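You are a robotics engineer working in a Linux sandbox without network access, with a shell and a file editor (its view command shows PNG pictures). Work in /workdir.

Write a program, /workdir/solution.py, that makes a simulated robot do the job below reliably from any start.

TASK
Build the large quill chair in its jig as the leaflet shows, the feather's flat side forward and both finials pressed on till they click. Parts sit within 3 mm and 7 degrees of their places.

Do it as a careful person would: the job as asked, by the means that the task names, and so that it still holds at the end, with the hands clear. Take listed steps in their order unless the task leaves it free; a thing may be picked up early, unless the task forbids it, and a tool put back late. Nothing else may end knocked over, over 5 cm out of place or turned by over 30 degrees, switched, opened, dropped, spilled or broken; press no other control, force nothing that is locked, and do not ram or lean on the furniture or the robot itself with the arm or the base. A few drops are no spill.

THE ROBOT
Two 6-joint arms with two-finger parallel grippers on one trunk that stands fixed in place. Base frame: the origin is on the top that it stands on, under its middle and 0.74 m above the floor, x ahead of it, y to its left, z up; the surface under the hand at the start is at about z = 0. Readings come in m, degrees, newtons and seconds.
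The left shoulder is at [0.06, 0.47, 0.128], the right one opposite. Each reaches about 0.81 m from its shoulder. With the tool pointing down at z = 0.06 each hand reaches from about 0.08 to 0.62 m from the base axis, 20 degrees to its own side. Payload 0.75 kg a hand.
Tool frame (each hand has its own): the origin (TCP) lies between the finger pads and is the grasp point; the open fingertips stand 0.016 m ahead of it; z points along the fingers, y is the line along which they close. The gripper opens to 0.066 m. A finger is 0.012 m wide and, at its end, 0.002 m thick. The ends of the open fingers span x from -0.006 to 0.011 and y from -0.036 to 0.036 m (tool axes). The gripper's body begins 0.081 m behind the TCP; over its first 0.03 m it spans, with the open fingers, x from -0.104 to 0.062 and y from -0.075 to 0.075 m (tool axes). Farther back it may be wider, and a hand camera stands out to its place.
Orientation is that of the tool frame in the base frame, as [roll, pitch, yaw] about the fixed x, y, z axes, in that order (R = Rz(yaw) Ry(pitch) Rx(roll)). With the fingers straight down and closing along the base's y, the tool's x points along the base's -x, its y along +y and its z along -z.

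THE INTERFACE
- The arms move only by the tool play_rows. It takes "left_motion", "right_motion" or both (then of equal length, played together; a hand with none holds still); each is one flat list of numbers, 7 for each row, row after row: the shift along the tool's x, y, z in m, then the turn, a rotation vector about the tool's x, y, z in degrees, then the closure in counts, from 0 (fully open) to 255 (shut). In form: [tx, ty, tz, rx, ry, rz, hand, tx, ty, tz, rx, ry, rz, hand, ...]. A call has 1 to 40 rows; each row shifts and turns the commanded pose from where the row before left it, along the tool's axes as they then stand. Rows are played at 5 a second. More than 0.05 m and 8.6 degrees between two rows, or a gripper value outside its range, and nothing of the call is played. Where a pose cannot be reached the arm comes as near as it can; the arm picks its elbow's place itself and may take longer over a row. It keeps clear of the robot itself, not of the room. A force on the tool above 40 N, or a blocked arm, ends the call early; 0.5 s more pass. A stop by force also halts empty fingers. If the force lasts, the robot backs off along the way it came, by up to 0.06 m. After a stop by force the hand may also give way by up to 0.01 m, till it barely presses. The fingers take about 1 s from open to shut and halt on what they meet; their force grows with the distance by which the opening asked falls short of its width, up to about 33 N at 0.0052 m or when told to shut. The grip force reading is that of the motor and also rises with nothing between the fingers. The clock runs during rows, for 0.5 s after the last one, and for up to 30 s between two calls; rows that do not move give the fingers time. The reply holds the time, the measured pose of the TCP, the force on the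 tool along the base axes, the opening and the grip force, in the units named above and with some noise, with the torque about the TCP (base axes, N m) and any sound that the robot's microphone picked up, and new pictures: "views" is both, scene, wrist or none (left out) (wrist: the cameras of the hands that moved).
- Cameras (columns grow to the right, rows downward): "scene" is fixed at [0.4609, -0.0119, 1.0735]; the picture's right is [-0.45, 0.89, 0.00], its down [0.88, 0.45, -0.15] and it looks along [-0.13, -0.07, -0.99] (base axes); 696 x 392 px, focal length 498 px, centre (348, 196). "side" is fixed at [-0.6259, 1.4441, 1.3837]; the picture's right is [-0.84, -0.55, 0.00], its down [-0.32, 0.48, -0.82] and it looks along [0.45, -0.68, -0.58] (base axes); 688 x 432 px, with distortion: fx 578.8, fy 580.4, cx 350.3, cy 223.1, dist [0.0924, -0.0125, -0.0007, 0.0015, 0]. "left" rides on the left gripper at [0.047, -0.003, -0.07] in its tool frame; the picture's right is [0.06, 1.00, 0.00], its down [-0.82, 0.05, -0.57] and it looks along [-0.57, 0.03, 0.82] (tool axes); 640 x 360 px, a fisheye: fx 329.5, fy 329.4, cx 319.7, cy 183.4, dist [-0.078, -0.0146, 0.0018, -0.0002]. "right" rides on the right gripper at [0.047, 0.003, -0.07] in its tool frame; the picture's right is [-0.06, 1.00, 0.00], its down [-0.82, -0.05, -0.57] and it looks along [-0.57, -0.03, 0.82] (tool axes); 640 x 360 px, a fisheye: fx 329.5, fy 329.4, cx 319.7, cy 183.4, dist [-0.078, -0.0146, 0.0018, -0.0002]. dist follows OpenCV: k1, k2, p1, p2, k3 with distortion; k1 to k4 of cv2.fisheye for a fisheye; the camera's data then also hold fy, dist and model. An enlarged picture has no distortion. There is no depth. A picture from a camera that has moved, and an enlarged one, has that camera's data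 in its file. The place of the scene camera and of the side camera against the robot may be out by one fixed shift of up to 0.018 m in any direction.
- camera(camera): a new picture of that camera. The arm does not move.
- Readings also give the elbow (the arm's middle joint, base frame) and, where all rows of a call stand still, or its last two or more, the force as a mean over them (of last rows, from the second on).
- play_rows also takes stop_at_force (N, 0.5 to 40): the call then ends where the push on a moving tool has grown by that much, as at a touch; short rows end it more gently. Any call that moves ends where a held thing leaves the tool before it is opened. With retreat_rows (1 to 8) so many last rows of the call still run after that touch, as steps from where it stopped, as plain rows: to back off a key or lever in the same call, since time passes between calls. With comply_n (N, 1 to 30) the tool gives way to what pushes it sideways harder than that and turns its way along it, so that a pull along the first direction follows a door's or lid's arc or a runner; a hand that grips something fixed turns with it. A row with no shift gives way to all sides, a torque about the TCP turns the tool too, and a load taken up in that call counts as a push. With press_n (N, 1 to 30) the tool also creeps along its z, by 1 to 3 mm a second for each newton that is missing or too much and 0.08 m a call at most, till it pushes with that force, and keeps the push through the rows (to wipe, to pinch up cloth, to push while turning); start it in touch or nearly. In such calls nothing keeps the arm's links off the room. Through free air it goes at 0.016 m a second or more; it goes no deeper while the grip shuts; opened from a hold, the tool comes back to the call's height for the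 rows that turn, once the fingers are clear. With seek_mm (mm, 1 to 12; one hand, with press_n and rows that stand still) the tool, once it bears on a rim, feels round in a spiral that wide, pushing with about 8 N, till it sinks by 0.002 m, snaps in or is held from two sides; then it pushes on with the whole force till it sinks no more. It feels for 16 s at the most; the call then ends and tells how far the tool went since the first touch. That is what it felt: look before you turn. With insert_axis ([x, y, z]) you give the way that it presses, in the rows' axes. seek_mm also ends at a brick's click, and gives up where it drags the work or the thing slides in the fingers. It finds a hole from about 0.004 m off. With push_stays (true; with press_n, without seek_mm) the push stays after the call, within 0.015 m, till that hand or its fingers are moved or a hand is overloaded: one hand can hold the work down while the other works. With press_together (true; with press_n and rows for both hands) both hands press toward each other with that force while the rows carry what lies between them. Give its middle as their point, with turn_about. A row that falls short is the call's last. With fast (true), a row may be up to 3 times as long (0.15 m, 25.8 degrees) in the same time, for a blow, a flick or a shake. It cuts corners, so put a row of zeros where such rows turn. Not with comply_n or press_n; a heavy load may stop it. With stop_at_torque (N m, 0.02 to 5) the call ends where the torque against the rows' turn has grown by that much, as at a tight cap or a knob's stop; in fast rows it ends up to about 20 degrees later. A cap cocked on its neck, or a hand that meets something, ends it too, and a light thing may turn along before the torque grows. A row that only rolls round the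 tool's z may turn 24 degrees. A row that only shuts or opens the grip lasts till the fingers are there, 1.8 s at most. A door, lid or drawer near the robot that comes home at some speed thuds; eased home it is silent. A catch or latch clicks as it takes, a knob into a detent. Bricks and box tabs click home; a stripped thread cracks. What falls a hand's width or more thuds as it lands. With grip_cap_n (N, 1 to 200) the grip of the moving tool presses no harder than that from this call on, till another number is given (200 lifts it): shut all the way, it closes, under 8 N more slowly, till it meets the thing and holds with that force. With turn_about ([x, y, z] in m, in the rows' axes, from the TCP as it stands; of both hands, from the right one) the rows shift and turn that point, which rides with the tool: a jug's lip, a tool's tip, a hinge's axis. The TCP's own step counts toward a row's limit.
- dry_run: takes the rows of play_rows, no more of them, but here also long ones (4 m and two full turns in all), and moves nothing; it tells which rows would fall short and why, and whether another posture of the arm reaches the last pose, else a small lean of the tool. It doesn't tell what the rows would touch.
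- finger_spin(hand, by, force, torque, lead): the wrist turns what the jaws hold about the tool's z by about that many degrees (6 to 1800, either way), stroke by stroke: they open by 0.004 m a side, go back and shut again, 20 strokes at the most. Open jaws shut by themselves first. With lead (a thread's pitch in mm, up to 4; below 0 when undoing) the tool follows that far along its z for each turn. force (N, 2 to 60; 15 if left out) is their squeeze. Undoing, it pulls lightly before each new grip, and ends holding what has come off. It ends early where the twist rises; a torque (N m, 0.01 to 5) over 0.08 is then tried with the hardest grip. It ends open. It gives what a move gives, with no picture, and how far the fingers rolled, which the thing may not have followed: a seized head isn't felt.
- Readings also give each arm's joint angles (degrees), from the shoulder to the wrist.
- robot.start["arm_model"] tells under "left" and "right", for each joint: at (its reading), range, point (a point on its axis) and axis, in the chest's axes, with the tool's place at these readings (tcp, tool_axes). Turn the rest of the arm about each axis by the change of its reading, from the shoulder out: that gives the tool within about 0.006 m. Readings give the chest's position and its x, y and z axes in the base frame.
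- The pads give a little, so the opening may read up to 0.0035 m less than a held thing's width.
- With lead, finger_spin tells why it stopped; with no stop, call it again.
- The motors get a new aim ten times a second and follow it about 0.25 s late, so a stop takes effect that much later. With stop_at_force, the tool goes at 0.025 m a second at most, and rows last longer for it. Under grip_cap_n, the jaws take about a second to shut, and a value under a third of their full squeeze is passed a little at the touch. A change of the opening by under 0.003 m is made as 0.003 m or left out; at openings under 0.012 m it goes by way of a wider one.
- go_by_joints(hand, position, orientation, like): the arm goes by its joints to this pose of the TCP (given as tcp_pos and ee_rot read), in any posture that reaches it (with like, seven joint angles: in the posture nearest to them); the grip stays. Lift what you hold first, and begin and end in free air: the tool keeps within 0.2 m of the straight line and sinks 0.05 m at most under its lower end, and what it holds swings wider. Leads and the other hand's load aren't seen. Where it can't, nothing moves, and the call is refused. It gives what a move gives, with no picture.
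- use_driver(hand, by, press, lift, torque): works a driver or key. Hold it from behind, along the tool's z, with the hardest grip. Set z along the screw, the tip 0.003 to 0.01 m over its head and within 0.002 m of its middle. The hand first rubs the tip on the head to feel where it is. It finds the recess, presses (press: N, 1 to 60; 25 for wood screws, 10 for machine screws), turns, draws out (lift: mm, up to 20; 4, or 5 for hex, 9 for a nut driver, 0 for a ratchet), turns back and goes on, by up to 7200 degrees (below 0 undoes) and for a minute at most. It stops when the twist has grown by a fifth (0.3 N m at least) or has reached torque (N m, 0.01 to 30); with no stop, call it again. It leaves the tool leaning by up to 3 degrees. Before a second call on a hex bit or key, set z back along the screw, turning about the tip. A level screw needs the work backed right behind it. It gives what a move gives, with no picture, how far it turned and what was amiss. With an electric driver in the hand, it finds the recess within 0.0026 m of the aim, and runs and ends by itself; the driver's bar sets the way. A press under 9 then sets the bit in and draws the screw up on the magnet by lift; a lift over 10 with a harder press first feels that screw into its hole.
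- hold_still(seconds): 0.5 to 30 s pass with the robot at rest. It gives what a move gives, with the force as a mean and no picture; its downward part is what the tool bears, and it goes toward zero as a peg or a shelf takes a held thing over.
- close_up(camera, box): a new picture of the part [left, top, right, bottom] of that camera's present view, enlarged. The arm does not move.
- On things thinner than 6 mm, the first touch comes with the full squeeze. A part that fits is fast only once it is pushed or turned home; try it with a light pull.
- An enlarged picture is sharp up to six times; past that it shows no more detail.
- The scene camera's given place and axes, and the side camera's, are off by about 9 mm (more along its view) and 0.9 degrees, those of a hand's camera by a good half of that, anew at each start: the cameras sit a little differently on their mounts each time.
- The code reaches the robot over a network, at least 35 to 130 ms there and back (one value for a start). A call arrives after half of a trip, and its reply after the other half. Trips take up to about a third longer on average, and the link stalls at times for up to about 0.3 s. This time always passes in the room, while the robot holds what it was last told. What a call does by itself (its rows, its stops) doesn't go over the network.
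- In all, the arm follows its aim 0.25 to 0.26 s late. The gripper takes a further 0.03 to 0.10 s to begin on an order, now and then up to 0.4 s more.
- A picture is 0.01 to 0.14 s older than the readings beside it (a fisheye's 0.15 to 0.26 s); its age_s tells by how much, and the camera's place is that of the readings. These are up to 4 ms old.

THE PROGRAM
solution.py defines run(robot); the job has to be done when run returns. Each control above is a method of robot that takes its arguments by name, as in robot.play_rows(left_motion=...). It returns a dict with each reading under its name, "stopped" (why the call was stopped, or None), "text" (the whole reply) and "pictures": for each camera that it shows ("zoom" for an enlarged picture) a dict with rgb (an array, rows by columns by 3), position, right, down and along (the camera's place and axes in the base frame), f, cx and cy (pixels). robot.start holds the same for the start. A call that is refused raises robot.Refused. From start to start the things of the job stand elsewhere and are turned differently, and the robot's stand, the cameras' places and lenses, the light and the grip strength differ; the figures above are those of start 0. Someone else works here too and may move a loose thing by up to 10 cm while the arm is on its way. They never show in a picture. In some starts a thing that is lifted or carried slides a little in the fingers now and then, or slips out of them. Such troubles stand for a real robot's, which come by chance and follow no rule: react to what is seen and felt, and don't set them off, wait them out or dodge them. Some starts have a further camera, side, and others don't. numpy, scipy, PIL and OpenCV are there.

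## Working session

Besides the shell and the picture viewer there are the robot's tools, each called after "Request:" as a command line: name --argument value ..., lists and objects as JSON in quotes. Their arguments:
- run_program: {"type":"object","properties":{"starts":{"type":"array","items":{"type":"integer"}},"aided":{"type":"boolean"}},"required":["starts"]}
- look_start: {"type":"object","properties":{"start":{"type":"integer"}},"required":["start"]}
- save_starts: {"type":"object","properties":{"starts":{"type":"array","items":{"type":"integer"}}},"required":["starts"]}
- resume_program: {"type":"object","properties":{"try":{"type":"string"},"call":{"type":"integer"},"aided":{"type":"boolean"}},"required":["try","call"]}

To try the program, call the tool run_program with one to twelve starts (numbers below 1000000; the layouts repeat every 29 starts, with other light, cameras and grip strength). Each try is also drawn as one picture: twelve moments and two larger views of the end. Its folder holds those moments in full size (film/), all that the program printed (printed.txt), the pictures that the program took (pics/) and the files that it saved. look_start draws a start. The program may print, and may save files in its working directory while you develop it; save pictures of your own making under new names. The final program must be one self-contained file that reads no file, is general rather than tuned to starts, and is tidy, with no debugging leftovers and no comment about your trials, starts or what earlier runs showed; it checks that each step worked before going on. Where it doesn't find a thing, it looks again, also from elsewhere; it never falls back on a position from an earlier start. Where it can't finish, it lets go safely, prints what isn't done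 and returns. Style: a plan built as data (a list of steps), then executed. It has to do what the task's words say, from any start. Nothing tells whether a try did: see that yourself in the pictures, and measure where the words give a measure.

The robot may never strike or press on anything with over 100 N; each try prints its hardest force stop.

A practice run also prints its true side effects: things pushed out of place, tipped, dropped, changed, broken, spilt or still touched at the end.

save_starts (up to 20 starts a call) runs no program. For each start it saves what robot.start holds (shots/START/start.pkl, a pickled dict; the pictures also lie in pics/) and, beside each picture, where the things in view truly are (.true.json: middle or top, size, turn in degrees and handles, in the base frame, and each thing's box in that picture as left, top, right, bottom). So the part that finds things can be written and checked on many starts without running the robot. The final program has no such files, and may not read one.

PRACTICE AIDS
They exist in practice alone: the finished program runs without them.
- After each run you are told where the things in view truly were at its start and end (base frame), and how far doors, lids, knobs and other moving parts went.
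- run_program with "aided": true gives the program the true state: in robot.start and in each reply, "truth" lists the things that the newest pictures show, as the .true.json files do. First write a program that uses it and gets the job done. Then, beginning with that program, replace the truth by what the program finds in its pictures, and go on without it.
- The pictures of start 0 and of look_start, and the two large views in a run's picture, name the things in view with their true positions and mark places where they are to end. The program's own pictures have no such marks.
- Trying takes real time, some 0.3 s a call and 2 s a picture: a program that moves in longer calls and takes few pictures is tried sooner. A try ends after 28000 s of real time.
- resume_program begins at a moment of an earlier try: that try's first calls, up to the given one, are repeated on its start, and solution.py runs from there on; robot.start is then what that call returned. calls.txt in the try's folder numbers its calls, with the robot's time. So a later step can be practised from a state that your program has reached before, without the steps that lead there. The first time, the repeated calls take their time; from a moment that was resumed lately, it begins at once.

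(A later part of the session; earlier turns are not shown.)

```bash
cd /workdir/dev; cat p7_plan.py p5_bench.py; cat dbg.py
```

```text
# ---------------------------------------------------------------- the plan

# A step: the kind of part; the points of finished things that it goes on and its own matching points;
# the heights in those things' frames at which its underside meets them (gates) and is home; the forces
# with which it is pressed home, one after the other (none: it drops home); whether it has to click; and on what, where and how
# hard the other hand bears meanwhile.
Step = collections.namedtuple("Step", "name kind onto own gates home forces clicks steadied",
                              defaults=[(4, 8), False, None])
LEGS = ["rear right leg", "front right leg", "rear left leg", "front left leg"]
POSTS = ["left post", "right post"]
ON_LEGS, ON_POSTS = ([(name, 0, 0) for name in names] for names in (LEGS, POSTS))
MIDDLE, ENDS = [(0, 0)], [(0, 36), (0, -36)]
PLAN = [
    *[Step(name, "leg", [("jig", *hole)], MIDDLE, [26], 8) for name, hole in zip(LEGS, LEG_HOLES)],
    Step("stretcher", "stretcher", ON_LEGS, LEG_HOLES, [87, 78.5], 35),
    Step("seat", "seat", ON_LEGS, LEG_HOLES, [87], 78),
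    Step("pad", "pad", [("seat", 0, 0)], MIDDLE, [10], 4),
    *[Step(name, "post", [("seat", *hole)], MIDDLE, [10], 1) for name, hole in zip(POSTS, POST_HOLES)],
    Step("back rail", "rail", ON_POSTS, ENDS, [133, 113.5], 28),
    Step("feather", "feather", [("back rail", 0, 0)], MIDDLE, [9], 0, ()),
    Step("crest", "crest", ON_POSTS, ENDS, [133], 113),
    *[Step(name, "finial", [("crest", *end)], MIDDLE, [20], 12, (11, 13, 15, 18, 21), True, ("pad", (-14, 0, 18), 8))
      for name, end in zip(("first finial", "second finial"), ENDS)],
]
# The chair is looked over at the end of each stage: before the finials lock it, and when it is finished.
STAGES = [PLAN[:-2], PLAN]


def run(robot):
    builder = Builder(robot)
    try:
        builder.take_stock()
        for stage in STAGES:
            builder.build(stage)
    except Trouble as trouble:
        print(f"Stopped: {trouble}.")
    undone = [step.name for step in builder.undone(PLAN)]
    print("Not done: " + ", ".join(undone) + "." if undone else "The chair is built.")
    builder.park()
# ---------------------------------------------------------------- the bench: what is where

# Where each hand's camera looks at first: x, y on its own side, distance, turn and lean.
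SURVEY = [(0, 130, 300, 20, 0), (-40, 320, 280, 0, -20), (-60, 390, 300, 20, -20), (130, 320, 280, -15, -20),
          (90, 60, 280, 20, -15), (-20, 130, 190, -30, 25), (0, 180, 200, 60, 5)]


def find_mat(pictures):
    """The mat's pose in the robot's base frame, roughly, from the green area in the pictures."""
    cell = 5.0
    ground = grid(np.arange(0, 800, cell), np.arange(-750, 750, cell), [MAT])
    votes = np.zeros(len(ground), np.float32)
    for picture in pictures:
        view = View(picture)
        uv = view.project(apply(inv(view.given), ground))
        r, g, b = sample(view.smooth, uv[:, None])[:, 0].T + 4
        bright = view.inside(uv) & (r + g + b > np.median(view.grey))
        votes += bright * ((g > 1.06 * r) * (g < 1.75 * r) * 1.0 - 0.6 * (r > 1.15 * g) * (g > 1.2 * b))
    best = (-np.inf,)
    for yaw in np.arange(-20, 21, 1.0) * DEG:
        x, y, _ = np.abs(grid(*[np.arange(-90, 91) * cell] * 2, [0]) @ rot(Z, yaw)).T
        sheet = ((x < 160) & (y < 400)).reshape(181, 181).astype(np.float32)
        score = cv2.filter2D(votes.reshape(160, 300), -1, sheet, borderType=cv2.BORDER_CONSTANT).ravel()
        score[np.abs(ground[:, 1]) > 300] = -np.inf
        best = max(best, (score.max(), yaw, score.argmax()))
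    return flat(*ground[best[2], :2], 0, best[1])


def pointing(point, heading=0.0, lean=0.0):
    """A tool pose whose fingers lean from straight down toward a heading, the camera below them."""
    return pose(point, rot(Z, heading) @ rot(Y, -lean) @ np.diag([-1.0, 1, -1]))


@functools.lru_cache(None)
def hand_balls(width):
    """Balls (centres and radii, in the tool's frame) that cover the hand with a margin."""
    balls = []
    for back in (0, 3, 6, 10, 14, 19, 24, 30, 36, 43, 50, 57, 64):
        a, b, c, d = np.array(finger_section(back))
        ring = np.vstack([np.linspace(a, c, 3 + back // 12), np.linspace(b, d, 3 + back // 12)])
        balls += [np.c_[side, np.full(len(ring), 0.8 + 0.06 * back)] for side in both_fingers(ring, width)]
    for xs, ys, zs, radius in (((-28, -14, 0, 14, 28), np.linspace(-68, 68, 11), (-88, -104), 13),
                               ((-97, -80, -63, -46), (-21, -7, 7, 21), (-88, -104), 13),
                               ((-85, -55), (0,), (-125,), 30), ((48,), (-8, 8), (-72, -90), 19),
                               ((0,), (0,), (-140, -170, -200), 45)):
        points = grid(xs, ys, zs)
        balls.append(np.c_[points, np.full(len(points), radius)])
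    for side in both_fingers(grid((-18, 1, 20), (14, 28), (-55, -70)), width):
        balls.append(np.c_[side, np.full(len(side), 11)])
    return np.vstack(balls)


def hands_apart(*hands):
    """The least distance between two hands, each given by its tool's pose and its opening."""
    a, b = (np.c_[apply(tool, balls[:, :3]), balls[:, 3]]
            for tool, balls in ((tool, hand_balls(2 * round(width / 2))) for tool, width in hands))
    return (cdist(a[:, :3], b[:, :3]) - a[:, 3:] - b[:, 3]).min()


class Bench:
    """The arms, the believed poses of all things, and looking and travelling among them."""

    SLACK = spread((0.1, 0.1, 0.03), 0.2)

    def __init__(self, robot):
        self.robot = robot
        self.arms = [Arm(robot, "left"), Arm(robot, "right")]
        self.mat = Body("mat", board_shape(), np.eye(4))
        self.room = Body("room", room_shape(), np.eye(4))
        self.jig = Part("jig", flat(-35, 0, MAT), spread((1.5, 1.5, 0.05), (0.05, 0.05, 1)))
        racked = ([("leg", 95, y, MAT) for y in (300, 252, 204, 156)]
                  + [("post", 105, -156, 13), ("post", 105, -268, 13), ("feather", 105, -212, 13)])
        self.parts = [Part(kind, flat(*at), spread(0.3, 0.5)) for kind, *at in racked]
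        self.album = []
        self.parts += [Part(kind) for kind in ("stretcher", "seat", "pad", "rail", "crest", "finial", "finial")]

    def standing(self):
        """The parts whose places are known and which no hand holds."""
        return [p for p in [self.jig] + self.parts if p.pose is not None and not p.rides]

    def other(self, arm):
        return self.arms[arm is self.arms[0]]

    # ------------------------------------------------------------ moving among things

    def clearance(self, arm, tool, width, load=None, ignore=()):
        """The least distance from the hand, and from a load's points in its frame, to anything else."""
        balls = hand_balls(2 * round(width / 2))
        if load is not None:
            balls = np.vstack([balls, np.c_[load, np.ones(len(load))]])
        points, radii = apply(tool, balls[:, :3]), balls[:, 3]
        least = self.room.shape.gap(points[::2] if points[:, 2].min() > 60 else points)
        least = (least - (radii[::2] if points[:, 2].min() > 60 else radii)).min()
        low = points[:, 2] - radii < 60
        if low.any():
            least = min(least, (self.mat.shape.gap(points[low]) - radii[low]).min())
        for part in self.standing():
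            near = np.linalg.norm(points - part.centre(), axis=1) - radii < part.radius + min(least, 30)
            if near.any() and part not in ignore:
                least = min(least, (part.shape.gap(apply(inv(part.pose), points[near])) - radii[near]).min())
        return least

    def way(self, arm, goal, margin, guesses):
        """Joint angles that lead to the goal with a margin from everything (less near the ends), or None."""
        load = apply(arm.eye @ arm.held.pose, arm.held.hull) if arm.held else None
        other = self.other(arm).tool(), self.other(arm).width

        def room_at(q):
            tool = arm.tool(q)
            room = self.clearance(arm, tool, arm.width, load)
            if norm((tool - other[0])[:3, 3]) < 550:
                room = min(room, hands_apart((tool, arm.width), other) - 25)
            return tool[:3, 3], room

        def clear(a, b):
            count = 2 + int(np.abs(b - a) @ (550, 550, 450, 200, 220, 80) / min(14, margin + 2))
            for q in np.linspace(a, b, count)[np.argsort(np.abs(np.linspace(-1, 1, count)))]:
                at, room = room_at(q)
                if room < min([margin] + [r - 1.5 + 0.2 * max(0, norm(at - p) - 35) for p, r in ends]):
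                    return False
            return True

        def ways_out(q):
            tool = arm.tool(q)
            ways = [arm.reach(lifted(tool, up)) for up in (50, 110, 190)] + [arm.reach(backed(tool, 70))]
            ways += [q - np.array([0, up, 0, 0, -up, 0]) * DEG for up in (12, 25, 40)]
            ways += list(q + RANDOM.normal((0, -22, 5, 0, 10, 0), (8, 10, 14, 10, 14, 10), (guesses, 6)) * DEG)
            return [q] + [w for w in ways if arm.allows(w) and clear(q, w)][:9]

        ends = [room_at(arm.q), room_at(goal)]
        if clear(arm.q, goal):
            return [goal]
        pairs = list(itertools.product(ways_out(arm.q), ways_out(goal)))
        pairs.sort(key=lambda p: norm(p[0] - arm.q) + norm(p[1] - p[0]) + norm(goal - p[1]))
        tucked = np.array([(arm.q[0] + goal[0]) / 2, -0.45, 1.7, 0, 1.3, (arm.q[5] + goal[5]) / 2])
        for way in [[a, b] for a, b in pairs] + [[a, tucked, b] for a, b in pairs]:
            if all(clear(u, v) for u, v in zip(way, way[1:])):
                return way + [goal]
        return None

    def travel(self, arm, goal):
        """Go to the goal's joint angles by a clear way; the tighter it is, the slower."""
        if not arm.allows(goal):
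            raise Trouble(f"the {arm.hand} arm does not reach")
        for margin, guesses, pace in ((16, 0, 30), (16, 25, 30), (9, 25, 14), (5, 25, 7)):
            way = self.way(arm, goal, margin, guesses)
            if way:
                return arm.follow(way, pace)
        raise Trouble(f"no clear way for the {arm.hand} arm")

    def rest_pose(self, arm):
        return arm.solve(pointing(arm.shoulder * (1, 0.95, 0) + (210, 0, 270), -0.1 * arm.side))

    def make_way(self, arm):
        """Send the other arm back to its own side."""
        other = self.other(arm)
        if np.abs(other.q - self.rest_pose(other)).max() > 0.1:
            self.travel(other, self.rest_pose(other))

    def park(self):
        for arm in self.arms:
            try:
                if arm.sights:
                    self.travel(arm, self.rest_pose(arm))
            except Trouble as trouble:
                print(f"Not parked: {trouble}.")

    def gaze(self, arm, point, distance, turn=0.0, lean=0.0):
        """Bring the camera to look at a point from a distance, near the given turn and lean; False if it can't."""
        out = apply(arm.stand, arm.shoulder)
        heading = np.arctan2(point[1] - out[1], point[0] - out[0]) + turn * DEG
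        changes = sorted(grid((0, 25, -25, 50, -50, 90, -90), (0, 10, -10, 20, 30, 45), (0, 40, 90)),
                         key=lambda c: np.abs(c) @ (0.5, 1, 0.7))
        for more_turn, more_lean, back in changes:
            tool = pointing((0, 0, 0), heading + more_turn * DEG, (lean + more_lean) * DEG)
            camera = tool @ arm.eye
            tool[:3, 3] = point - camera[:3, 3] - (distance + back) * camera[:3, :3] @ unit((0, -0.22, 1))
            q = arm.reach(tool)
            if arm.allows(q) and strain(q) < 3 and self.clearance(arm, tool, 66) > 12:
                self.make_way(arm)
                self.travel(arm, q)
                if arm.closure:
                    arm.grip(66)
                return True
        return False

    # ------------------------------------------------------------ looking

    def shoot(self, arm, spots=()):
        """A wide picture and enlarged ones of spots (point, radius)."""
        pictures = [arm.picture()]
        for point, radius in spots:
            c = apply(inv(arm.camera()), point)
            if c[2] > 20:
                pictures.append(arm.picture(c, int(np.clip(700 * radius / norm(c), 100, 260))))
        views = [View(picture) for picture in pictures]
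        for view in views:
            block_fingers(view, arm.eye, arm.width)
        return views

    def look(self, arm, spots=(), doubted=(), touching=False):
        """Take pictures and learn from them where the hand is."""
        for _ in range(2):
            views = self.shoot(arm, spots)
            if self.register(arm, views, doubted, touching):
                break
        return views

    def in_sight(self, view, arm):
        things = []
        for part in self.standing():
            c = apply(inv(view.pose), part.centre())
            if c[2] > -part.radius and np.abs(c[:2]).max() < 0.8 * c[2] + 1.3 * part.radius:
                things.append(part)
        return [self.mat] + things + ([arm.held] if arm.held else [])

    def register(self, arm, views, doubted=(), touching=False):
        """Fit the camera and all things in sight but the doubted ones; learn the arm's errors from it."""
        view = views[0]
        q = arm.solve(view.given @ inv(arm.mount))
        view.pose, j = arm.predict(q, True)
        view.cov = 2 * (j @ arm.error_cov @ j.T + arm.MISFIT) + touching * spread(2, 0.5)
        bodies = self.in_sight(view, arm)
        used = [b for b in bodies if b not in doubted and not b.rides]
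        lost = len(arm.sights) < 5
        if lost:
            view.pose = self.lock_on(view, bodies, used, 0.1 if arm.sights else 0.3)
        guess, info = view.pose, np.linalg.inv(view.cov)
        before = [(part, part.pose, part.cov) for part in used[1:]]
        for part in used[1:]:
            part.cov = part.cov + self.SLACK
        fit(views, bodies, used, used[1:], (14, 9, 6, 4, 3, 2) if touching else (9, 6, 4, 3, 2))
        for part, place, cov in before:
            if part.seen < 15 or part.share() < 0.45:
                part.pose, part.cov = place, cov
        seen, matched = (sum(getattr(b, k) for b in used) for k in ("seen", "matched"))
        if matched > (0.62 if lost else 0.4) * seen + 20:
            if not touching:
                arm.learn(q, view.pose, np.linalg.inv(view.cov) - info, info @ to_twist(inv(guess) @ view.pose))
                arm.last_sight = (q, to_twist(inv(arm.predict(q)) @ view.pose))
            return True
        for view in views:
            view.pose = arm.camera(q)
        return False

    def lock_on(self, view, bodies, used, angle):
        """The camera's pose while the arm's errors are still little known."""
        cov, best = view.cov, (0, view.pose)
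        for shift in ((0, 0, 0), (0, 0, 0), (25, 0, 0), (-25, 0, 0), (0, 25, 0), (0, -25, 0)):
            view.pose = best[1] @ pose(shift)
            for place in [view.pose] + swivel(view, bodies, used, angle):
                view.pose, view.cov = place, spread(25, 4)
                fit([view], bodies, used, [], (14, 11, 8, 5, 3))
< truncated lines 293-325 >
..., arm, view, part, moves, apart):
        """The part's pose, and those few of the moved poses that suit the picture best."""
        bodies = [b for b in self.in_sight(view, arm) if b is not part] + [part]
        p, t, _, _ = view.edges(part, bodies, 5)
        if len(p) < 8:
            return [part.pose]
        places = moves @ part.pose
        thin = slice(None, None, len(p) // 150 + 1)
        scores = rate(view, p[thin], t[thin], places if part.rides else inv(view.pose) @ places, 2)
        where = (places @ np.c_[part.hull[[0, len(part.hull) // 2, -1]], np.ones(3)].T).reshape(len(places), -1)
        return [part.pose] + [places[k] for k in peaks(scores, where, apart, 3)]

    # ------------------------------------------------------------ finding loose parts

    def likeness(self, arm, view, part):
        """How much each pixel has the part's colour; the mat serves as the measure for the light."""
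        r, g, b = cv2.split(np.log(cv2.blur(view.smooth, (3, 3)) + 4))
        tones = cv2.merge([r - g, g - b, (r + g + b) / 3])
        c = apply(inv(view.pose), grid(np.arange(-150, 151, 6.0), np.arange(-390, 391, 6.0), [MAT]))
        u, v = view.project(c[view.inside(view.project(c)) & (c[:, 2] > 20)]).astype(int).T
        mat = tones[v, u][view.blocked[v, u] == 0]
        if len(mat) > 500 or len(mat) > 50 and arm.white is None:
            arm.white = np.median(mat[mat[:, 0] <= np.percentile(mat[:, 0], 50)], 0)
        tone, leeway = part.colour
        tones = np.minimum(tones - arm.white, (np.inf, BRASS[0][1], np.inf))
        like = np.exp(-0.5 * (((tones - tone) / leeway) ** 2).sum(2)).astype(np.float32)
        taken = view.blocked.copy()
        solids = [grid(*box.T) for box in self.mat.shape.boxes[1:3]]
        solids += [apply(p.pose, p.hull) for p in self.in_sight(view, arm)[1:] if p is not part and not p.rides]
        for points in solids:
            taken |= view.silhouette(apply(inv(view.pose), points))
        return np.where(taken, np.minimum(like, 0.2), like).astype(np.float32)

    def ground(self, part):
        """Points on which a loose part may lie."""
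        ground = grid(np.arange(-300, 270, 3.0), np.arange(-560, 560, 3.0), [0])
        ground[(np.abs(ground[:, :2]) < (160, 400)).all(1), 2] = MAT
        ground = ground[self.room.shape.gap(ground + (0, 0, 14)) > -4]
        if part.name in ("stretcher", "seat", "rail", "crest"):
            battens = Shape()
            battens.boxes = self.mat.shape.boxes[3:]
            ground[battens.gap(ground) < 36, 2] = 16
        for other in self.standing():
            if other is not part:
                near = np.flatnonzero(np.linalg.norm(ground - other.centre(), axis=1) < other.radius + 30)
                taken = other.shape.gap(apply(inv(other.pose), ground[near] + (0, 0, 7))) < 6
                ground = np.delete(ground, near[taken], 0)
        return ground

    def spot(self, arm, views, part, ground):
        """Search the pictures of one look for a loose part; returns how well the best place fits, and that place."""
        view = views[0]
        like, to_cam, found = self.likeness(arm, view, part), inv(view.pose), []
        padded = np.pad(like, 1, constant_values=0.2)

        def colour(points):
            u, v = np.moveaxis(np.clip(view.project(apply(to_cam, points)) + 1.5, 0, view.size + 1).astype(int), -1, 0)
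            return padded[v, u].mean(-1)

        c = apply(to_cam, ground)
        ground = ground[view.inside(view.project(c), 5) & (c[:, 2] < 480) & (c[:, 2] > 30)]
        period = 2 * np.pi / (part.turns if part.turns < 24 else 1)
        for yaw in np.linspace(0, period, int(period * max(part.radius, 14) / 5), endpoint=False):
            lying = flat(0, 0, 0, yaw) @ part.rest
            cores, spots = apply(lying, part.cores), ground
            for count, least in ((4, 0.2), (24, 0.35)):
                spots = spots[colour(spots[:, None] + cores[:count]) > least]
            if not len(spots):
                continue
            places = np.tile(lying, (len(spots), 1, 1))
            places[:, :3, 3] += spots
            for count, keep in ((24, 100), (140, 5)):
                eye = inv(to_cam @ places[0])[:3, 3]
                p, t, _, start, ok = part.shape.outline(eye)
                thin = np.flatnonzero(ok)[::len(p) // (2 * count) + 1]
                thin = thin[~part.shape.hides(start[thin], eye)]
                scores = rate(view, p[thin], t[thin], to_cam @ places, 3)
                scores += 0.15 * colour(part.cores @ places[:, :3, :3].transpose(0, 2, 1) + places[:, None, :3, 3])
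                order = np.argsort(-scores)[:keep]
                places, scores = places[order], scores[order]
            found += zip(scores, places)
        if not found:
            return 0, None

        def judge(place):
            if part.name in LYING:
                below = ground[np.linalg.norm((ground - apply(place, part.middle))[:, :2], axis=1).argmin(), 2]
                place = lifted(place, below + part.rest[2, 3] - place[2, 3])
            share = self.measure(arm, views, part, [place], self.lying_doubt(part), 9)
            points = apply(to_cam @ part.pose, part.hull)
            inner, size = view.silhouette(points), max(1, int(1.5 * view.f / max(points[:, 2].mean(), 30)))
            ring = cv2.dilate(inner, np.ones((6 * size + 1,) * 2)) > cv2.dilate(inner, np.ones((2 * size + 1,) * 2))
            contrast = colour(apply(part.pose, part.cores)) - 0.8 * like[ring].sum() / (ring.sum() + 1)
            return share * (1 - view.covered(points)) * min(1.0, 2 * max(contrast, 0)) ** 0.5, part.pose

        scores, places = np.array([f[0] for f in found]), np.array([f[1] for f in found])
        where, known = places[:, :3, :3] @ part.middle + places[:, :3, 3], (part.pose, part.cov)
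        best = max((judge(places[k]) for k in peaks(scores, where, 8, 3)), key=lambda b: b[0])
        if best[0] > 0.2:
            middle, count = pose(apply(best[1], part.middle)), {"seat": 4, "finial": 8}.get(part.name, 1)
            turned = [middle @ flat(0, 0, 0, 2 * np.pi * k / count) @ inv(middle) for k in range(count)]
            best = max([best] + [judge(judge(turn @ best[1])[1]) for turn in turned], key=lambda b: b[0])
        part.pose, part.cov = known
        return best

    def lying_doubt(self, part):
        if part.name in ("stretcher", "seat", "rail", "crest", "pad"):
            return spread((4, 4, 4), (4, 4, 6))
        return spread((0.4, 4, 4), (12, 2, 0.1))

    def survey(self):
        """Find the mat, learn each arm's errors and look over the kit."""
        for arm in self.arms:
            arm.jump(self.rest_pose(arm))
        overviews = [self.robot.camera(camera="scene")["pictures"]["scene"]]
        for arm in self.arms:
            pictures = []
            for y, turn in ((300, 0.6), (230, -0.5)):
                arm.follow([arm.solve(pointing((270, y * arm.side, 290), turn * arm.side, -0.2))])
                pictures.append(arm.picture())
            overviews += pictures
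            arm.eye, share = sight_fingers([View(p) for p in pictures], arm.mount, arm.width)
            if share < 0.4:
                raise Trouble(f"the {arm.hand} camera does not make out the fingers")
        stand = inv(find_mat(overviews))
        for arm in self.arms:
            arm.stand = stand
        for arm in self.arms:
            self.scan(arm, 0)
            if len(arm.sights) < 4:
                raise Trouble(f"the {arm.hand} camera does not make out the mat")

    def scan(self, arm, shift):
        """Look over the arm's side of the bench and put the pictures in the album."""
        failed = []
        for x, y, distance, turn, lean in SURVEY:
            point = np.array([x - 60 * shift, (y + 70 * shift) * arm.side, MAT])
            if self.gaze(arm, point, distance, (turn + 35 * shift) * arm.side, lean):
                view, = self.shoot(arm)
                if self.register(arm, [view]):
                    self.album.append((arm, view.picture, view.pose))
                else:
                    failed.append(view)
        self.album += [(arm, view.picture, view.pose) for view in failed if self.register(arm, [view])]


def strain(q):
    """How awkward a posture is."""
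    waist, _, elbow, roll, pitch, spin = q / DEG
    return ((roll / 70) ** 2 + (spin / 130) ** 2 + (max(0, 72 - elbow) / 22) ** 2 + (max(0, elbow - 140) / 25) ** 2
            + (max(0, 32 - pitch) / 14) ** 2 + (max(0, pitch - 105) / 14) ** 2)




# ======== development hook (not part of the final program)
import pickle, time, traceback, sys, os
np.set_printoptions(precision=1, suppress=True, linewidth=220)
LOG = open('log.txt', 'a', buffering=1)
class Proxy:
    def __init__(s, r, n=0): s.r, s.n, s.start, s.Refused, s.t, s.truth = r, n, r.start, r.Refused, 0, None
    def __getattr__(s, k):
        def f(**a):
            s.n += 1; o = getattr(s.r, k)(**a); s.t = o.get('t', s.t)
            snd = o.get('heard')
            if o.get('truth'): s.truth = o['truth']
            if snd or o.get('stopped'): log('   !!', o.get('stopped'), snd)
            return o
        return f
P = None; NPIC = [0]; KNOWN = set()
_print = print
def log(*a): _print(*[f'{x:.2f}' if isinstance(x, float) else x for x in a], file=LOG)
def tw(a, b): return to_twist(inv(a) @ b) * [1, 1, 1, 57.3, 57.3, 57.3]
def dump(b, arm, views, tag):
    NPIC[0] += 1; ims = [cv2.resize(draw(v, b.in_sight(v, arm)), (480, 480), interpolation=cv2.INTER_AREA) for v in views]
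    cv2.putText(ims[0], f'{NPIC[0]} {tag}', (3, 15), 0, .5, (0, 255, 255), 1); cv2.imwrite(f'v{NPIC[0]:03d}.jpg', np.hstack(ims)); return f'v{NPIC[0]}'
def hook(cls, name, after):
    f = getattr(cls, name)
    def g(*a, **k):
        t = time.process_time()
        try: r = f(*a, **k)
        except Trouble as e: log('   trouble in', name, e); raise
        after(r, time.process_time() - t, *a, **k); return r
    setattr(cls, name, g)
def _reg(r, t, b, arm, views, doubted=(), touching=False):
    u = [x for x in b.in_sight(views[0], arm) if x not in doubted and not x.rides]
    d = (views[0].pose @ inv(arm.eye))[:3, 3] - b.before[:3, 3]
    if len(arm.sights) > 6 or not r: log(f'  look#{P.n}', arm.hand[0], 'ok' if r else 'FAIL', 'T' * touching, f'{sum(x.matched for x in u):.0f}/{sum(x.seen for x in u)}', 'd', d, *[f'{x.name}:{x.share():.1f}' for x in u if x.seen > 25 and x.share() < .5], '' if r else dump(b, arm, views, 'fail'))
_r = Bench.register
def reg(b, arm, *a, **k): b.before = arm.tool(); return _r(b, arm, *a, **k)
Bench.register = reg; hook(Bench, 'register', _reg)
def true(part):
    T = P.truth['things'] if isinstance(P.truth, dict) else P.truth or []
    return ' '.join(f"TRUE {np.array(t['centre']) * 1000} {t.get('yaw')} {t.get('tilt')}" for t in T if part.name == 'feather' and part.name in t['name'])
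def _meas(r, t, b, arm, views, part, starts, cov, reach=6):
    who = sys._getframe(2).f_code.co_name
    if who == 'judge': return
    if who == 'refine': who = sys._getframe(3).f_code.co_name
    W = views[0].pose @ part.pose if part.rides else part.pose
    log('   meas', who, part.name, f'{r:.2f}/{part.seen}', 'd', tw(starts[0], part.pose), 'at', W[:3, 3], 'ax', W[:2, 2] * 57.3, f'yaw {yaw_of(W) / DEG:.1f}', dump(b, arm, views, who), true(part))
hook(Bench, 'measure', _meas)
def _fine(name):
    f0 = getattr(Arm, name)
    def g(arm, goal, *a, **k):
        p = (arm.eye @ arm.held.pose)[:3, 3] if arm.held else PAD; f = lambda: apply(arm.tool(), p) - apply(goal, p)
        b = f(); f0(arm, goal, *a, **k)
        log('    ' + name, a[1:2] or '', b, '->', f(), 'turn', turn_of(arm.tool()[:3, :3] @ goal[:3, :3].T) / DEG, f"Fz {arm.reply[arm.hand + '_wrist_force'][2]:.0f}")
    setattr(Arm, name, g)
_fine('creep'); _fine('press')
hook(Arm, 'grip', lambda r, t, arm, o, **k: log('    grip', o, 'width', arm.width))
def _choose(r, t, b, step, part):
    g, home = r[0], b.seating(step, step.home) if r[1] is None else r[1]
    if r[1] is not None: g = g._replace(twin=0); log(' RELAY')
    a, c = part.pose @ g.hold, part.twins(home)[g.twin] @ g.hold
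    hd = lambda T: f'head {np.arctan2(T[1, 1], T[0, 1]) / DEG - 90:.0f} lean {np.arcsin(-T[2, 0]) / DEG:.0f} q {(g.arm.solve(inv(g.arm.stand) @ T) / DEG).round()}'
    log(' choose', g.arm.hand, apply(g.hold, PAD), hd(a), '->', hd(c), 'short', g.short, 'cost', g.cost, 'opening', g.opening, f'{t:.0f}s')
hook(Builder, 'route', _choose)
hook(Builder, 'sits', lambda r, t, b, step, part, near=None: log('  sits', r, 'UNSEEN' if part.pose is None else tw(b.seating(step, step.home), part.pose), f'sd {part.cov[5, 5] ** .5 / DEG:.1f}'))
def _rev(r, t, b, plan):
    log('== 99 review', [s.name for s in r], 'call', P.n, 't', int(P.t), 'cpu', int(time.process_time()))
    for s in [s for s in plan if s.name in b.done]: p = b.done[s.name]; log('   ', s.name, tw(b.seating(s, s.home), p.pose), f'{p.matched:.0f}/{p.seen}', p.clicked)
    for a in b.arms: pass
hook(Builder, 'review', _rev)
for _n in ('put_back', 'set_down', 'release', 'open_up', 'regrip'): hook(Builder, _n, lambda r, t, *a, _n=_n: log('  did', _n))
hook(Builder, 'steady', lambda r, t, b, f: (lambda T: log(' steady', b.other(f.arm).hand, f'head {np.arctan2(T[1, 2], T[0, 2]) / DEG:.0f} lean {np.arccos(-T[2, 2]) / DEG:.0f} apart {hands_apart((T, 14), (f.tool(12), 35)):.0f} {t:.0f}s'))(b.other(f.arm).tool()))
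def print(*a): _print(*a); log('PRINT', *a)
def save(b, name):
    album, b.album, b.robot = b.album, [], None
    for a in b.arms: a.robot = None
    _K(open(f'state_{name}.pkl', 'wb')).dump((b, P.n, NPIC[0]))
    b.album, b.robot = album, P
    for a in b.arms: a.robot = P
class _K(pickle.Pickler):
    def persistent_id(s, o): return o.__name__ if isinstance(o, type) and o.__name__ in ('Builder', 'Arm', 'Part', 'Body', 'Shape', 'View', 'Step', 'Grasp') else None
class _U(pickle.Unpickler):
    def persistent_load(s, n): return globals()[n]
_perform = Builder.perform
def perform(b, step, part):
    k = PLAN.index(step)
    if part.tries == 1: part.tries = 0; save(b, k); part.tries = 1
    log(f'== {k} {step.name} call {P.n} t {P.t:.0f} cpu {time.process_time():.0f}')
    if k > LAST: raise SystemExit
    return _perform(b, step, part)
Builder.perform = perform
_run = run
def run(robot):
    global P
    P = Proxy(robot)
    try:
        if RESUME:
            b, P.n, NPIC[0] = _U(open(RESUME, 'rb')).load(); b.robot = P
            for a in b.arms: a.robot = P; a.steadies = False
            for p in b.parts: p.handles = KINDS[p.name][2]
            for p in b.parts: p.tries, p.colour = 0, KINDS[p.name][1]
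            b.losses = 0
            Builder.take_stock = lambda s: None; Builder.__init__ = lambda s, r: s.__dict__.update(b.__dict__)
        _run(P)
    except SystemExit: pass
    except Exception: log(traceback.format_exc()); print(traceback.format_exc()[-300:])
    log('end call', P.n, 't', P.t, 'cpu', time.process_time())
```

```bash
cd /workdir/dev; sed -n 278,353p p6_job.py
```

```text
    def let_go(self, arm, place):
        """Open the fingers and draw them back from the part, which is then believed to be at the place."""
        part, tool = arm.held, arm.tool()
        widths = [min(66, arm.width + spare) for spare in (22, 15, 9)]
        rooms = [min(self.clearance(arm, backed(tool, back), width) for back in (0, 12, 24, 35)) for width in widths]
        arm.grip(next(width for width, room in zip(widths, rooms) if room > min(5, rooms[-1] - 0.5)))
        arm.play([arm.order])
        part.pose, part.rides, arm.held = place, False, None
        self.back_off(arm)

    def back_off(self, arm):
        tool = arm.tool()
        arm.creep(next((goal for goal in (backed(tool, 35), backed(tool, 20)) if arm.reaches(goal)), tool), 6, free=False)

    def lay_down(self, arm, place):
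        part = arm.held
        self.travel(arm, arm.reach(lifted(place, 20) @ inv(arm.eye @ part.pose)))
        self.check_hold(arm, self.look(arm))
        for height in (9, 0):
            arm.creep(lifted(place, height) @ inv(arm.eye @ part.pose), free=height > 0)
        self.let_go(arm, place)

    def fetch(self, step, part):
        """Take a part so that it can be fitted; if it lies too awkwardly for that, lay it better first."""
        for _ in range(3):
            if part.name not in RODS or part.strayed:
                self.find(part)
            part.strayed = True
            grasp, place = self.route(step, part)
            part.origin = part.pose
            self.grab(part, grasp)
            grasp.arm.glide(lifted(grasp.arm.tool(), 30), pace=8, free=False)
            if place is None:
                return grasp
            self.lay_down(grasp.arm, place)
        raise Trouble(f"the {part.name} does not come to lie well")

    def regrip(self, step, part):
        """Take hold of a part that rests on the chair but is not home."""
        mouth, home, bearings = self.seating(step, step.gates[0]), self.seating(step, step.home), self.bearings(step)
        for knack in KNACKS[:2]:
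            grasp = self.choose(part, mouth, home, knack, bearings)
            if grasp:
                self.grab(part, grasp)
                return grasp
        raise Trouble(f"there is no way to take the {part.name} on the chair")

    # ------------------------------------------------------------ holding the chair down

    def bearings(self, step):
        """For each arm, the ways in which it can hold the chair down during a step; None if the step needs none.
        It bears with the fingers' edges, the tips turned a little up, since these are thin and dig in."""
        if not step.steadied:
            return None
        name, spot, _ = step.steadied
        point, found = apply(self.done[name].pose, spot), {arm: [] for arm in self.arms}
        for arm, turn in itertools.product(self.arms, range(-52, 53, 4)):
            out = point - apply(arm.stand, arm.shoulder)
            tool = pointing(point, np.arctan2(out[1], out[0]) + turn * DEG, 74 * DEG) @ flat(0, 0, 0, np.pi) @ pose(-EDGE)
            way = [backed(lifted(tool, 18), back) for back in (0, 30, 60, 90)]
            if arm.reaches(tool, *way):
                room = min(self.clearance(arm, t, AJAR) for t in way)
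                if room > 8 and self.clearance(arm, tool, AJAR, ignore=[self.done[name]]) > 3:
                    found[arm].append(Bearing(tool, way, strain(arm.reach(tool)) + 20 / room))
        return found

    def steady(self, fitting):
        """Hold the chair down with the free hand, so that a hard push on a post cannot tip the seat."""
        step, arm = fitting.step, self.other(fitting.arm)
        top, bottom = fitting.tool(step.gates[0]), fitting.tool(step.home)
        bearing = min(clear_bearings(self.bearings(step)[arm], top, bottom, 22), default=None,
                      key=lambda b: b.cost + 100 / hands_apart((b.tool, AJAR), (bottom, 35)))
        if not bearing:
            raise Trouble("there is no way to hold the chair down")
        name, spot, force = step.steadied
        before = apply(self.done[name].pose, spot)
```

```bash
cd /workdir/dev; sed -n 255,430p ../runs/049_start342446/log.txt | cut -c1-170
```

```text
   meas inspect rail 0.89/570 d [-0. -0.  0. -0.  0. -0.] at [  20.  -170.1   18.1] ax [-0.4  0.1] yaw -0.1 v59 
 choose right [ -0.  -16.9   8.4] head -90 lean -40 q [ 27.  18. 116.  59.  43.  71.] -> head -90 lean -40 q [ 48.  23.  85.  37.  48. 116.] short 30.00 cost 10.99 openin
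    grip 29 width 29.60
  look#321 r ok  772/879 d [0.2 0.6 0.3] 
   meas grab rail 0.93/548 d [ 0.1  0.1 -0.1  0.1 -0.1  0.1] at [  20.1 -169.9   18.1] ax [-0.6 -0.1] yaw 0.0 v60 
    creep  [  1.5 -22.4  10. ] -> [0.9 0.9 0.9] turn [ 0.1 -0.2  0.3] Fz -2
    creep  [ 0.9  0.9 16.4] -> [2.4 0.9 2.2] turn [ 0.3 -0.3 -0.1] Fz 1
    creep  [2.4 0.9 2.2] -> [1.2 0.5 0.1] turn [ 0.3 -0.1  0.1] Fz 0
    grip 0 width 15.40
  look#328 r ok T 496/577 d [-0.1  0.4  0.3] 
   meas grab rail 0.92/588 d [-0.3  0.2  0.  -0.1  0.2  0.9] at [  20.7 -169.8   18.1] ax [-0.5  0. ] yaw 1.0 v61 
    creep  [1.4 0.8 9. ] -> [ 1.4 -0.7 -4.5] turn [-0.5  0.1  0. ] Fz -3
  look#333 r ok  1131/1225 d [0.3 1.  0.1] 
   meas check_hold rail 0.89/598 d [-0.   0.  -0.1  0.  -0.  -0.1] at [  8.9  -0.2 240.1] ax [0.1 0.6] yaw -0.4 v62 
    creep  [ 1.6 -0.2  5.5] -> [0.9 0.6 0.8] turn [ 0.2 -0.  -0.1] Fz 3
    creep  [ 0.9  0.6 11.8] -> [0.1 0.5 0.5] turn [ 0.2 -0.1  0.1] Fz 4
  look#337 r ok T 1194/1299 d [-0.1  0.3  0.4] 
   meas check_hold rail 0.90/590 d [ 0.   0.  -0.2  0.1 -0.  -0.1] at [  7.3   0.3 224.5] ax [-0.2 -0.1] yaw -0.4 v63 
    creep  [0.2 0.5 9. ] -> [-1.   0.6  3.7] turn [ 0.3 -0.1  0.2] Fz -0
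    creep  [-1.   0.6  3.7] -> [-1.  -0.3  1.2] turn [-0.   0.1  0.1] Fz -4
    creep  [-1.  -0.3 12.2] -> [ 0.2 -0.1  3.6] turn [ 0.3 -0.3 -0.1] Fz 3
  look#342 r ok T 1213/1349 d [0.2 0.1 0.1] post:0.4 
   meas check_hold rail 0.88/585 d [ 0.   0.  -0.2  0.2  0.1 -0.2] at [  7.4  -0.5 208. ] ax [-0.1 -0.3] yaw -0.5 v64 
    creep  [ 0.2 -0.1  5.7] -> [1.1 0.7 2.3] turn [ 0.2 -0.3 -0.1] Fz 0
  look#345 r ok T 1253/1368 d [-0.1  0.3  0. ] 
   meas check_hold rail 0.87/587 d [ 0.   0.  -0.1  0.1  0.1 -0.3] at [  8.2   0.5 204.4] ax [-0.3 -0.2] yaw -0.5 v65 
    creep  [ 1.1  0.7 15.9] -> [0.7 0.3 2.4] turn [ 0.3 -0.2 -0. ] Fz 0
    creep  [ 0.7  0.3 15.8] -> [-0.2  0.4  3.1] turn [ 0.2 -0.2  0.2] Fz 2
    creep  [-0.2  0.4 15.9] -> [ 0.3 -0.3  2.4] turn [ 0.2 -0.2 -0. ] Fz 0
    creep  [ 0.3 -0.3  8. ] -> [0.9 1.2 3. ] turn [ 0.4 -0.2 -0.1] Fz -1
    grip 37.40 width 37.20
    creep  [  0.7  22.7 -26.7] -> [ 0.9 -0.2 -1.2] turn [ 0.  -0.1  0.1] Fz -3
  look#354 r ok  2030/2351 d [-0.3  0.3  0.1] 
   meas sits rail 0.88/395 d [ 0.   0.1  0.2 -0.3  0.2  0.6] at [  7.   -0.7 125. ] ax [0.2 0.3] yaw 0.6 v66 
  sits True [ 0.   0.1  0.2 -0.3  0.2  0.6] sd 0.1
== 10 feather call 354 t 688 cpu 102
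 choose right [ 0.  0. 20.] head 0 lean 55 q [ 49.  22. 117. -95.  37. 127.] -> head 1 lean 55 q [ 75.  33.  73. -58.  66.  93.] short 0.00 cost 10.37 opening 23 1s
    grip 23 width 23.40
  look#358 r ok  591/607 d [ 0.5 -0.3 -0.4] 
   meas grab feather 0.73/225 d [ 0.1  0.1 -0.1  0.5  0.4 -0.2] at [ 105.1 -212.    13.1] ax [ 0.4 -0.1] yaw 0.2 v67 
    creep  [-14.8  -0.8   9.5] -> [-0.4 -0.6 -1. ] turn [-0.   0.  -0.3] Fz -2
    creep  [-13.4  -0.6   7.8] -> [ 0.7 -0.5  0.2] turn [-0.1  0.2 -0. ] Fz -1
    grip 0 width 8.40
  look#364 r ok T 298/371 d [ 0.8 -0.3 -0.4] 
   meas grab feather 0.63/114 d [ 0.3  0.  -0.1  0.2  0.6 -0. ] at [ 105.3 -211.5   13. ] ax [ 1.  -1.2] yaw 1.0 v68 
    creep  [-0.8  0.8  8.3] -> [-0.3 -0.2  1.3] turn [ 0.3  0.3 -0.2] Fz -0
  look#369 r ok  480/592 d [ 0.  -0.1  0.1] 
   meas check_hold feather 0.78/146 d [ 0.2 -0.   0.5  0.1  0.4 -0. ] at [  7.   -1.  150.9] ax [ 0.7 -0.4] yaw 0.4 v69 
    creep  [-0.2 -0.2 12.3] -> [ 0.1 -0.3  0. ] turn [-0.  -0.  -0.1] Fz -1
    press (5,) [ 0.1 -0.3  6.5] -> [-2.9 -0.6 -7.3] turn [ 0.2  1.5 -0.5] Fz 4
    creep  [-2.9 -0.6 -1.8] -> [ 0.1  1.1 -0.4] turn [ 0.1 -0.2  0. ] Fz -1
    grip 23.40 width 23.40
    creep  [ 28.8   0.2 -19.8] -> [ 0.1  0.8 -5.1] turn [-0.4  0.1  0.1] Fz -2
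    grip 66 width 65.90
  look#380 l ok  2114/2354 d [ 0.7 -0.7 -0.3] 
   meas sits feather 0.73/177 d [ 0.2  0.2  0.4 -0.9 -0.6 -4.8] at [  8.2  -0.1 125.2] ax [-0.5  0.9] yaw -4.9 v70 
  sits False [ 0.2  0.2  0.4 -0.9 -0.6 -4.8] sd 0.4
== 10 feather call 380 t 747 cpu 107
  look#383 l ok  2100/2309 d [ 0.8 -0.5  0.1] 
   meas sits feather 0.70/179 d [ 0.2  0.2  0.2  0.1  0.2 -4.7] at [  8.2  -0.1 124.9] ax [ 0.2 -0.1] yaw -4.9 v71 
  sits False [ 0.2  0.2  0.2  0.1  0.2 -4.7] sd 0.5
    grip 23 width 23.40
  look#388 r ok  1011/1221 d [ 0.3 -0.6 -0.5] 
   meas grab feather 0.67/237 d [-0.2  0.   0.1 -0.  -0.7  0.3] at [  8.1  -0.1 125. ] ax [-0.5  0. ] yaw -4.6 v72 
   meas grab feather 0.69/243 d [-0.6 -0.1  0.1 -0.1  0.9 -2.8] at [  7.5  -0.1 125. ] ax [0.3 0. ] yaw -7.4 v73 
    creep  [-16.8  -1.9  10.2] -> [-0.4 -0.2  1.3] turn [ 0.3  0.1 -0.2] Fz -2
    creep  [-13.5  -0.8  10. ] -> [-0.6  2.  -0.4] turn [0.3 0.1 0.1] Fz -0
    creep  [-0.6  2.  -0.4] -> [-0.1 -0.2 -0.7] turn [-0.1  0.1 -0. ] Fz -0
    grip 0 width 8.60
  look#395 r ok T 807/981 d [ 0.2  0.3 -0.2] 
   meas grab feather 0.64/115 d [ 0.  -0.   0.1  0.  -0.1 -0. ] at [  7.5   0.  125.1] ax [ 0.2 -0. ] yaw -7.4 v74 
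  did regrip
    creep  [-0.8 -0.2 -1.4] -> [ 1.5 -0.2 -2.4] turn [-0.5 -0.3 -0.1] Fz 1
    grip 23.60 width 23.60
    creep  [ 28.3   4.8 -20. ] -> [-0.8 -0.  -3.9] turn [-0.6 -0.1 -0.1] Fz -4
  look#403 l ok  2069/2290 d [ 1.6 -0.2 -0.2] 
   meas sits feather 0.69/177 d [-0.   0.1  0.1  0.2  0.4 -1.7] at [  7.3   0.5 124.8] ax [ 0.4 -0.2] yaw -0.7 v75 
  sits True [-0.   0.1  0.1  0.2  0.4 -1.7] sd 0.4
== 11 crest call 403 t 797 cpu 114
    grip 66 width 65.90
  look#408 r ok  1357/1610 d [ 0.3 -0.7 -0.1] post:0.5 
   meas inspect crest 0.82/413 d [-0.  -0.   0.1 -0.1 -0.  -0. ] at [ -12.8 -146.9   17.8] ax [-0.5 -0.2] yaw 3.9 v76 
 choose right [ 0. 14.  7.] head -266 lean 40 q [  37.   19.  114.   60.   39. -105.] -> head -269 lean 40 q [ 50.  26.  63.  29.  63. -50.] short 0.00 cost 5.64 opening 
    grip 26 width 26.00
  look#412 r ok  1129/1453 d [ 0.2 -0.2 -0.2] 
   meas grab crest 0.87/386 d [-0.2  0.2  0.2  0.   0.4  0. ] at [ -12.9 -146.7   18. ] ax [-0.1 -0.2] yaw 3.9 v77 
    creep  [  0.1 -23.3   9.1] -> [0.7 1.1 0.8] turn [-0.  -0.   0.1] Fz -1
    creep  [ 0.7  1.1 16.3] -> [0.1 1.7 1.3] turn [ 0.4 -0.3  0.2] Fz 0
    creep  [0.1 1.7 1.3] -> [-0.6  0.4 -0.4] turn [0.1 0.2 0.2] Fz -0
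    grip 0 width 12.20
  look#419 r ok T 636/804 d [ 0.7 -0.8  0.1] 
   meas grab crest 0.73/352 d [-0.1 -0.6  0.4 -0.7  0.6 -0.3] at [ -13.1 -147.4   18.3] ax [0.9 0.5] yaw 3.9 v78 
    creep  [-0.7 -0.1  9.1] -> [ 0.5  0.4 -3.4] turn [-0.3  0.1 -0. ] Fz -4
  look#424 r ok  793/859 d [ 0.8 -0.3 -0.6] 
   meas check_hold crest 0.56/351 d [ 0.1  6.3 -2.4  2.7 -0.1  0.4] at [  8.3   6.4 238.5] ax [ 0.2 -2.4] yaw 1.7 v79 
   meas check_hold crest 0.56/349 d [ 0.1  0.1 -0.   0.  -0.4  0. ] at [  8.3   6.5 238.4] ax [-0.2 -2.4] yaw 1.7 v80 
    creep  [0.5 6.6 3.9] -> [-0.3 -0.3  3.1] turn [ 0.2 -0.   0.2] Fz -4
    creep  [-0.3 -0.3  3.1] -> [-1.  -0.1  1.9] turn [0.1 0.  0.1] Fz -7
    press (5,) [-1.  -0.1  8.4] -> [ 3.3 -2.4 -3. ] turn [-0.8 -0.4 -0.2] Fz 4
  look#429 r ok T 955/1049 d [ 0.5 -0.1  0.1] seat:0.0 
   meas check_hold crest 0.68/358 d [-0.1 -6.4  1.6 -2.1  0.1 -0.4] at [ 10.9  -8.7 227.2] ax [-0.2  2.9] yaw 0.7 v81 
    press (7,) [ 3.3 -8.7 -1.3] -> [ 5.4 -3.4 -0.8] turn [-0.7 -0.8 -0.5] Fz 4
  look#432 r ok T 944/1021 d [ 0.4 -0.1 -0.3] 
   meas check_hold crest 0.68/355 d [-0.1  0.2 -0.4  1.9 -0.  -0.2] at [ 12.8  -3.2 226.9] ax [-0.6 -1.1] yaw 0.6 v82 
    creep  [  5.4  -3.2 -11.7] -> [ 0.4 -0.9  2.3] turn [ 0.  -0.  -0.2] Fz -7
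  look#435 r ok  902/973 d [ 0.5 -0.1 -0.3] 
   meas check_hold crest 0.70/346 d [-0.1  0.1 -0.4  2.  -0.  -0.1] at [  8.   -0.9 240.9] ax [ 0.2 -0.1] yaw 1.2 v83 
    creep  [ 0.5 -0.9  6.4] -> [0.5 0.5 1.2] turn [ 0.1 -0.1 -0.1] Fz -0
    press (5,) [0.5 0.5 7.7] -> [ 0.9 -2.  -6.1] turn [-1.  -0.   0.1] Fz 1
  look#439 r ok T 898/989 d [ 0.5  0.  -0.3] 
   meas check_hold crest 0.69/320 d [-0.  -0.3  1.2 -3.3  0.1 -0.3] at [  8.4  -2.3 223.7] ax [0.1 6.3] yaw 1.2 v84 
    creep  [  0.9  -2.3 -15. ] -> [ 0.9  2.  -6.3] turn [-0.2  0.4  0.2] Fz 4
  look#442 r ok  692/744 d [ 0.2 -0.1 -0.4] 
   meas check_hold crest 0.66/318 d [-0.   0.  -0.3 -0.4  0.  -0. ] at [  8.1   2.  231.9] ax [0.6 0.6] yaw 1.4 v85 
   meas check_hold crest 0.66/319 d [ 0.  -0.  -0.1 -0.1 -0.   0. ] at [  8.1   2.  231.9] ax [0.6 0.6] yaw 1.4 v86 
    creep  [ 0.7  1.8 -2.8] -> [ 2.   2.  -5.2] turn [-0.3  0.   0.2] Fz -3
    creep  [ 2.   2.  -5.2] -> [ 0.6  0.8 -4.3] turn [-0.4  0.3 -0.1] Fz 1
    creep  [ 0.6  0.8 -4.3] -> [ 0.4  0.4 -2.4] turn [-0.2  0.  -0.2] Fz 3
    press (5,) [0.4 0.4 4.1] -> [ 0.2 -3.3 -4.5] turn [-1.2 -0.4  0.2] Fz 1
  look#448 r ok T 788/842 d [ 0.5 -0.2 -0.3] 
   meas check_hold crest 0.66/322 d [-0.  -0.  -0.2 -0.4 -0.   0. ] at [  7.9  -3.4 223.7] ax [-0.2  1.1] yaw 1.5 v87 
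    press (4,) [ 0.2 -3.3 14.1] -> [-0.5 -1.5  0.8] turn [-0.1 -0.2 -0.1] Fz 2
  look#451 r ok T 970/1045 d [ 0.6  0.2 -0.3] 
   meas check_hold crest 0.81/269 d [-0.  -0.3 -0.2 -0.3 -0.   0. ] at [  7.2  -1.6 210.5] ax [-0. -0.] yaw 1.3 v88 
    grip 34.20 width 34.00
    creep  [ -0.6  24.  -25.5] -> [-1.1  0.3  0.2] turn [ 0.1 -0.1  0.3] Fz 2
  look#456 r ok  1138/1242 d [ 0.7  0.  -0.7] 
   meas sits crest 0.89/302 d [-0.2 -0.4 -0.7  0.4  0.1 -0.7] at [  6.9  -0.3 209.2] ax [ 0.2 -0.4] yaw 0.3 v89 
  sits True [-0.2 -0.4 -0.7  0.4  0.1 -0.7] sd 0.1
  look#461 l ok  3813/4205 d [ 1. -1.  0.] 
    grip 66 width 65.90
  look#467 r ok  4062/4587 d [ 0.6 -0.2 -0.1] 
  look#471 l ok  2152/2413 d [ 0.7 -0.4 -0.3] 
   meas sits feather 0.72/172 d [-0.1 -0.  -0.  -0.4 -0.2 -5.6] at [  7.   -0.5 124.8] ax [-0.2  0.4] yaw -5.3 v90 
  sits False [-0.1 -0.  -0.  -0.4 -0.2 -5.6] sd 0.4
== 99 review ['feather'] call 471 t 931 cpu 128
    rear right leg [ 0.1  0.3  0.   0.2 -0.1  0. ] 0/0 False
    front right leg [-0.2  0.   0.1  0.1 -0.1  0. ] 0/0 False
    rear left leg [-0.3  0.2  0.3 -0.   0.   0. ] 0/0 False
    front left leg [-0.2  0.2  0.3 -0.2 -0.1  0. ] 0/0 False
    stretcher [ 0.4 -0.3  0.1 -0.2 -0.1 -0.2] 0/0 False
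    seat [-0.1 -0.2 -0.4  0.1  0.1 -0.3] 226/244 False
    pad [ 0.6 -0.4 -0.1  1.1 -0.3  0.4] 161/196 False
    left post [-0.2 -0.1  0.2  0.1  0.1 -0. ] 272/310 False
    right post [ 0.1 -0.2  0.1 -0.  -0.1 -0.3] 160/192 False
    back rail [ 0.2 -0.1 -0.2 -0.  -0.9  0.2] 340/364 False
    crest [ 0.3 -0.6 -0.2 -0.  -1.   0.1] 214/267 False
== 10 feather call 471 t 931 cpu 129
  look#474 l ok  2180/2414 d [ 0.5 -0.6 -0. ] 
   meas sits feather 0.73/171 d [-0.1 -0.   0.  -0.4 -0.2 -5.7] at [  7.   -0.6 124.8] ax [-0.2  0.4] yaw -5.4 v91 
  sits False [-0.1 -0.   0.  -0.4 -0.2 -5.7] sd 0.4
    grip 23 width 23.20
  look#479 r ok  1188/1420 d [ 0.5 -0.3 -0.4] 
   meas grab feather 0.72/264 d [0.  0.3 0.1 0.4 0.2 0.1] at [  7.   -0.4 124.8] ax [-0. -0.] yaw -5.3 v92 
   meas grab feather 0.71/265 d [-0.   0.   0.   0.   0.1  0. ] at [  7.   -0.3 124.8] ax [ 0.1 -0. ] yaw -5.3 v93 
    creep  [-17.6   0.1   9.5] -> [-0.9 -0.1  1.4] turn [ 0.1  0.2 -0.1] Fz -0
    creep  [-13.9  -1.2  10.1] -> [-0.2 -0.1  0.1] turn [ 0.1  0.  -0.1] Fz 1
    grip 0 width 8.60
  look#485 r ok T 796/1005 d [ 0.3 -0.  -0.1] 
   meas grab feather 0.69/116 d [ 0.  -0.   0.1 -0.  -0.1 -0.2] at [  7.   -0.2 124.9] ax [-0.  -0.2] yaw -5.5 v94 
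  did regrip
    creep  [-0.5  0.3 -1.7] -> [ 1.7  1.  -2. ] turn [-0.3 -0.2 -0. ] Fz -1
    grip 17.60 width 17.70
    creep  [ 28.2   5.2 -20. ] -> [ 0.4  1.1 -5.1] turn [-0.4 -0.   0. ] Fz -3
  look#493 l ok  2172/2419 d [ 0.6 -0.5  0.3] 
   meas sits feather 0.69/170 d [ 0.1  0.1 -0.  -0.1  0.1 -1.1] at [  7.2   0.1 124.6] ax [0.1 0.1] yaw -0.4 v95 
  sits True [ 0.1  0.1 -0.  -0.1  0.1 -1.1] sd 0.4
  look#497 l ok  3866/4200 d [ 0.8 -0.8 -0. ] 
    grip 66 width 65.50
  look#503 r ok  4007/4526 d [ 0.4 -0.1 -0.2] 
  look#507 l ok  2160/2402 d [ 0.6 -0.3 -0.2] 
   meas sits feather 0.70/168 d [ 0.1  0.1  0.  -0.4 -0.1 -1.2] at [  7.1   0.5 124.8] ax [-0.1  0.4] yaw -0.4 v96 
  sits True [ 0.1  0.1  0.  -0.4 -0.1 -1.2] sd 0.4
== 99 review [] call 507 t 1002 cpu 138
    rear right leg [ 0.1  0.4  0.1  0.3 -0.   0.1] 0/0 False
    front right leg [-0.2 -0.1  0.1  0.2 -0.1  0. ] 0/0 False
```

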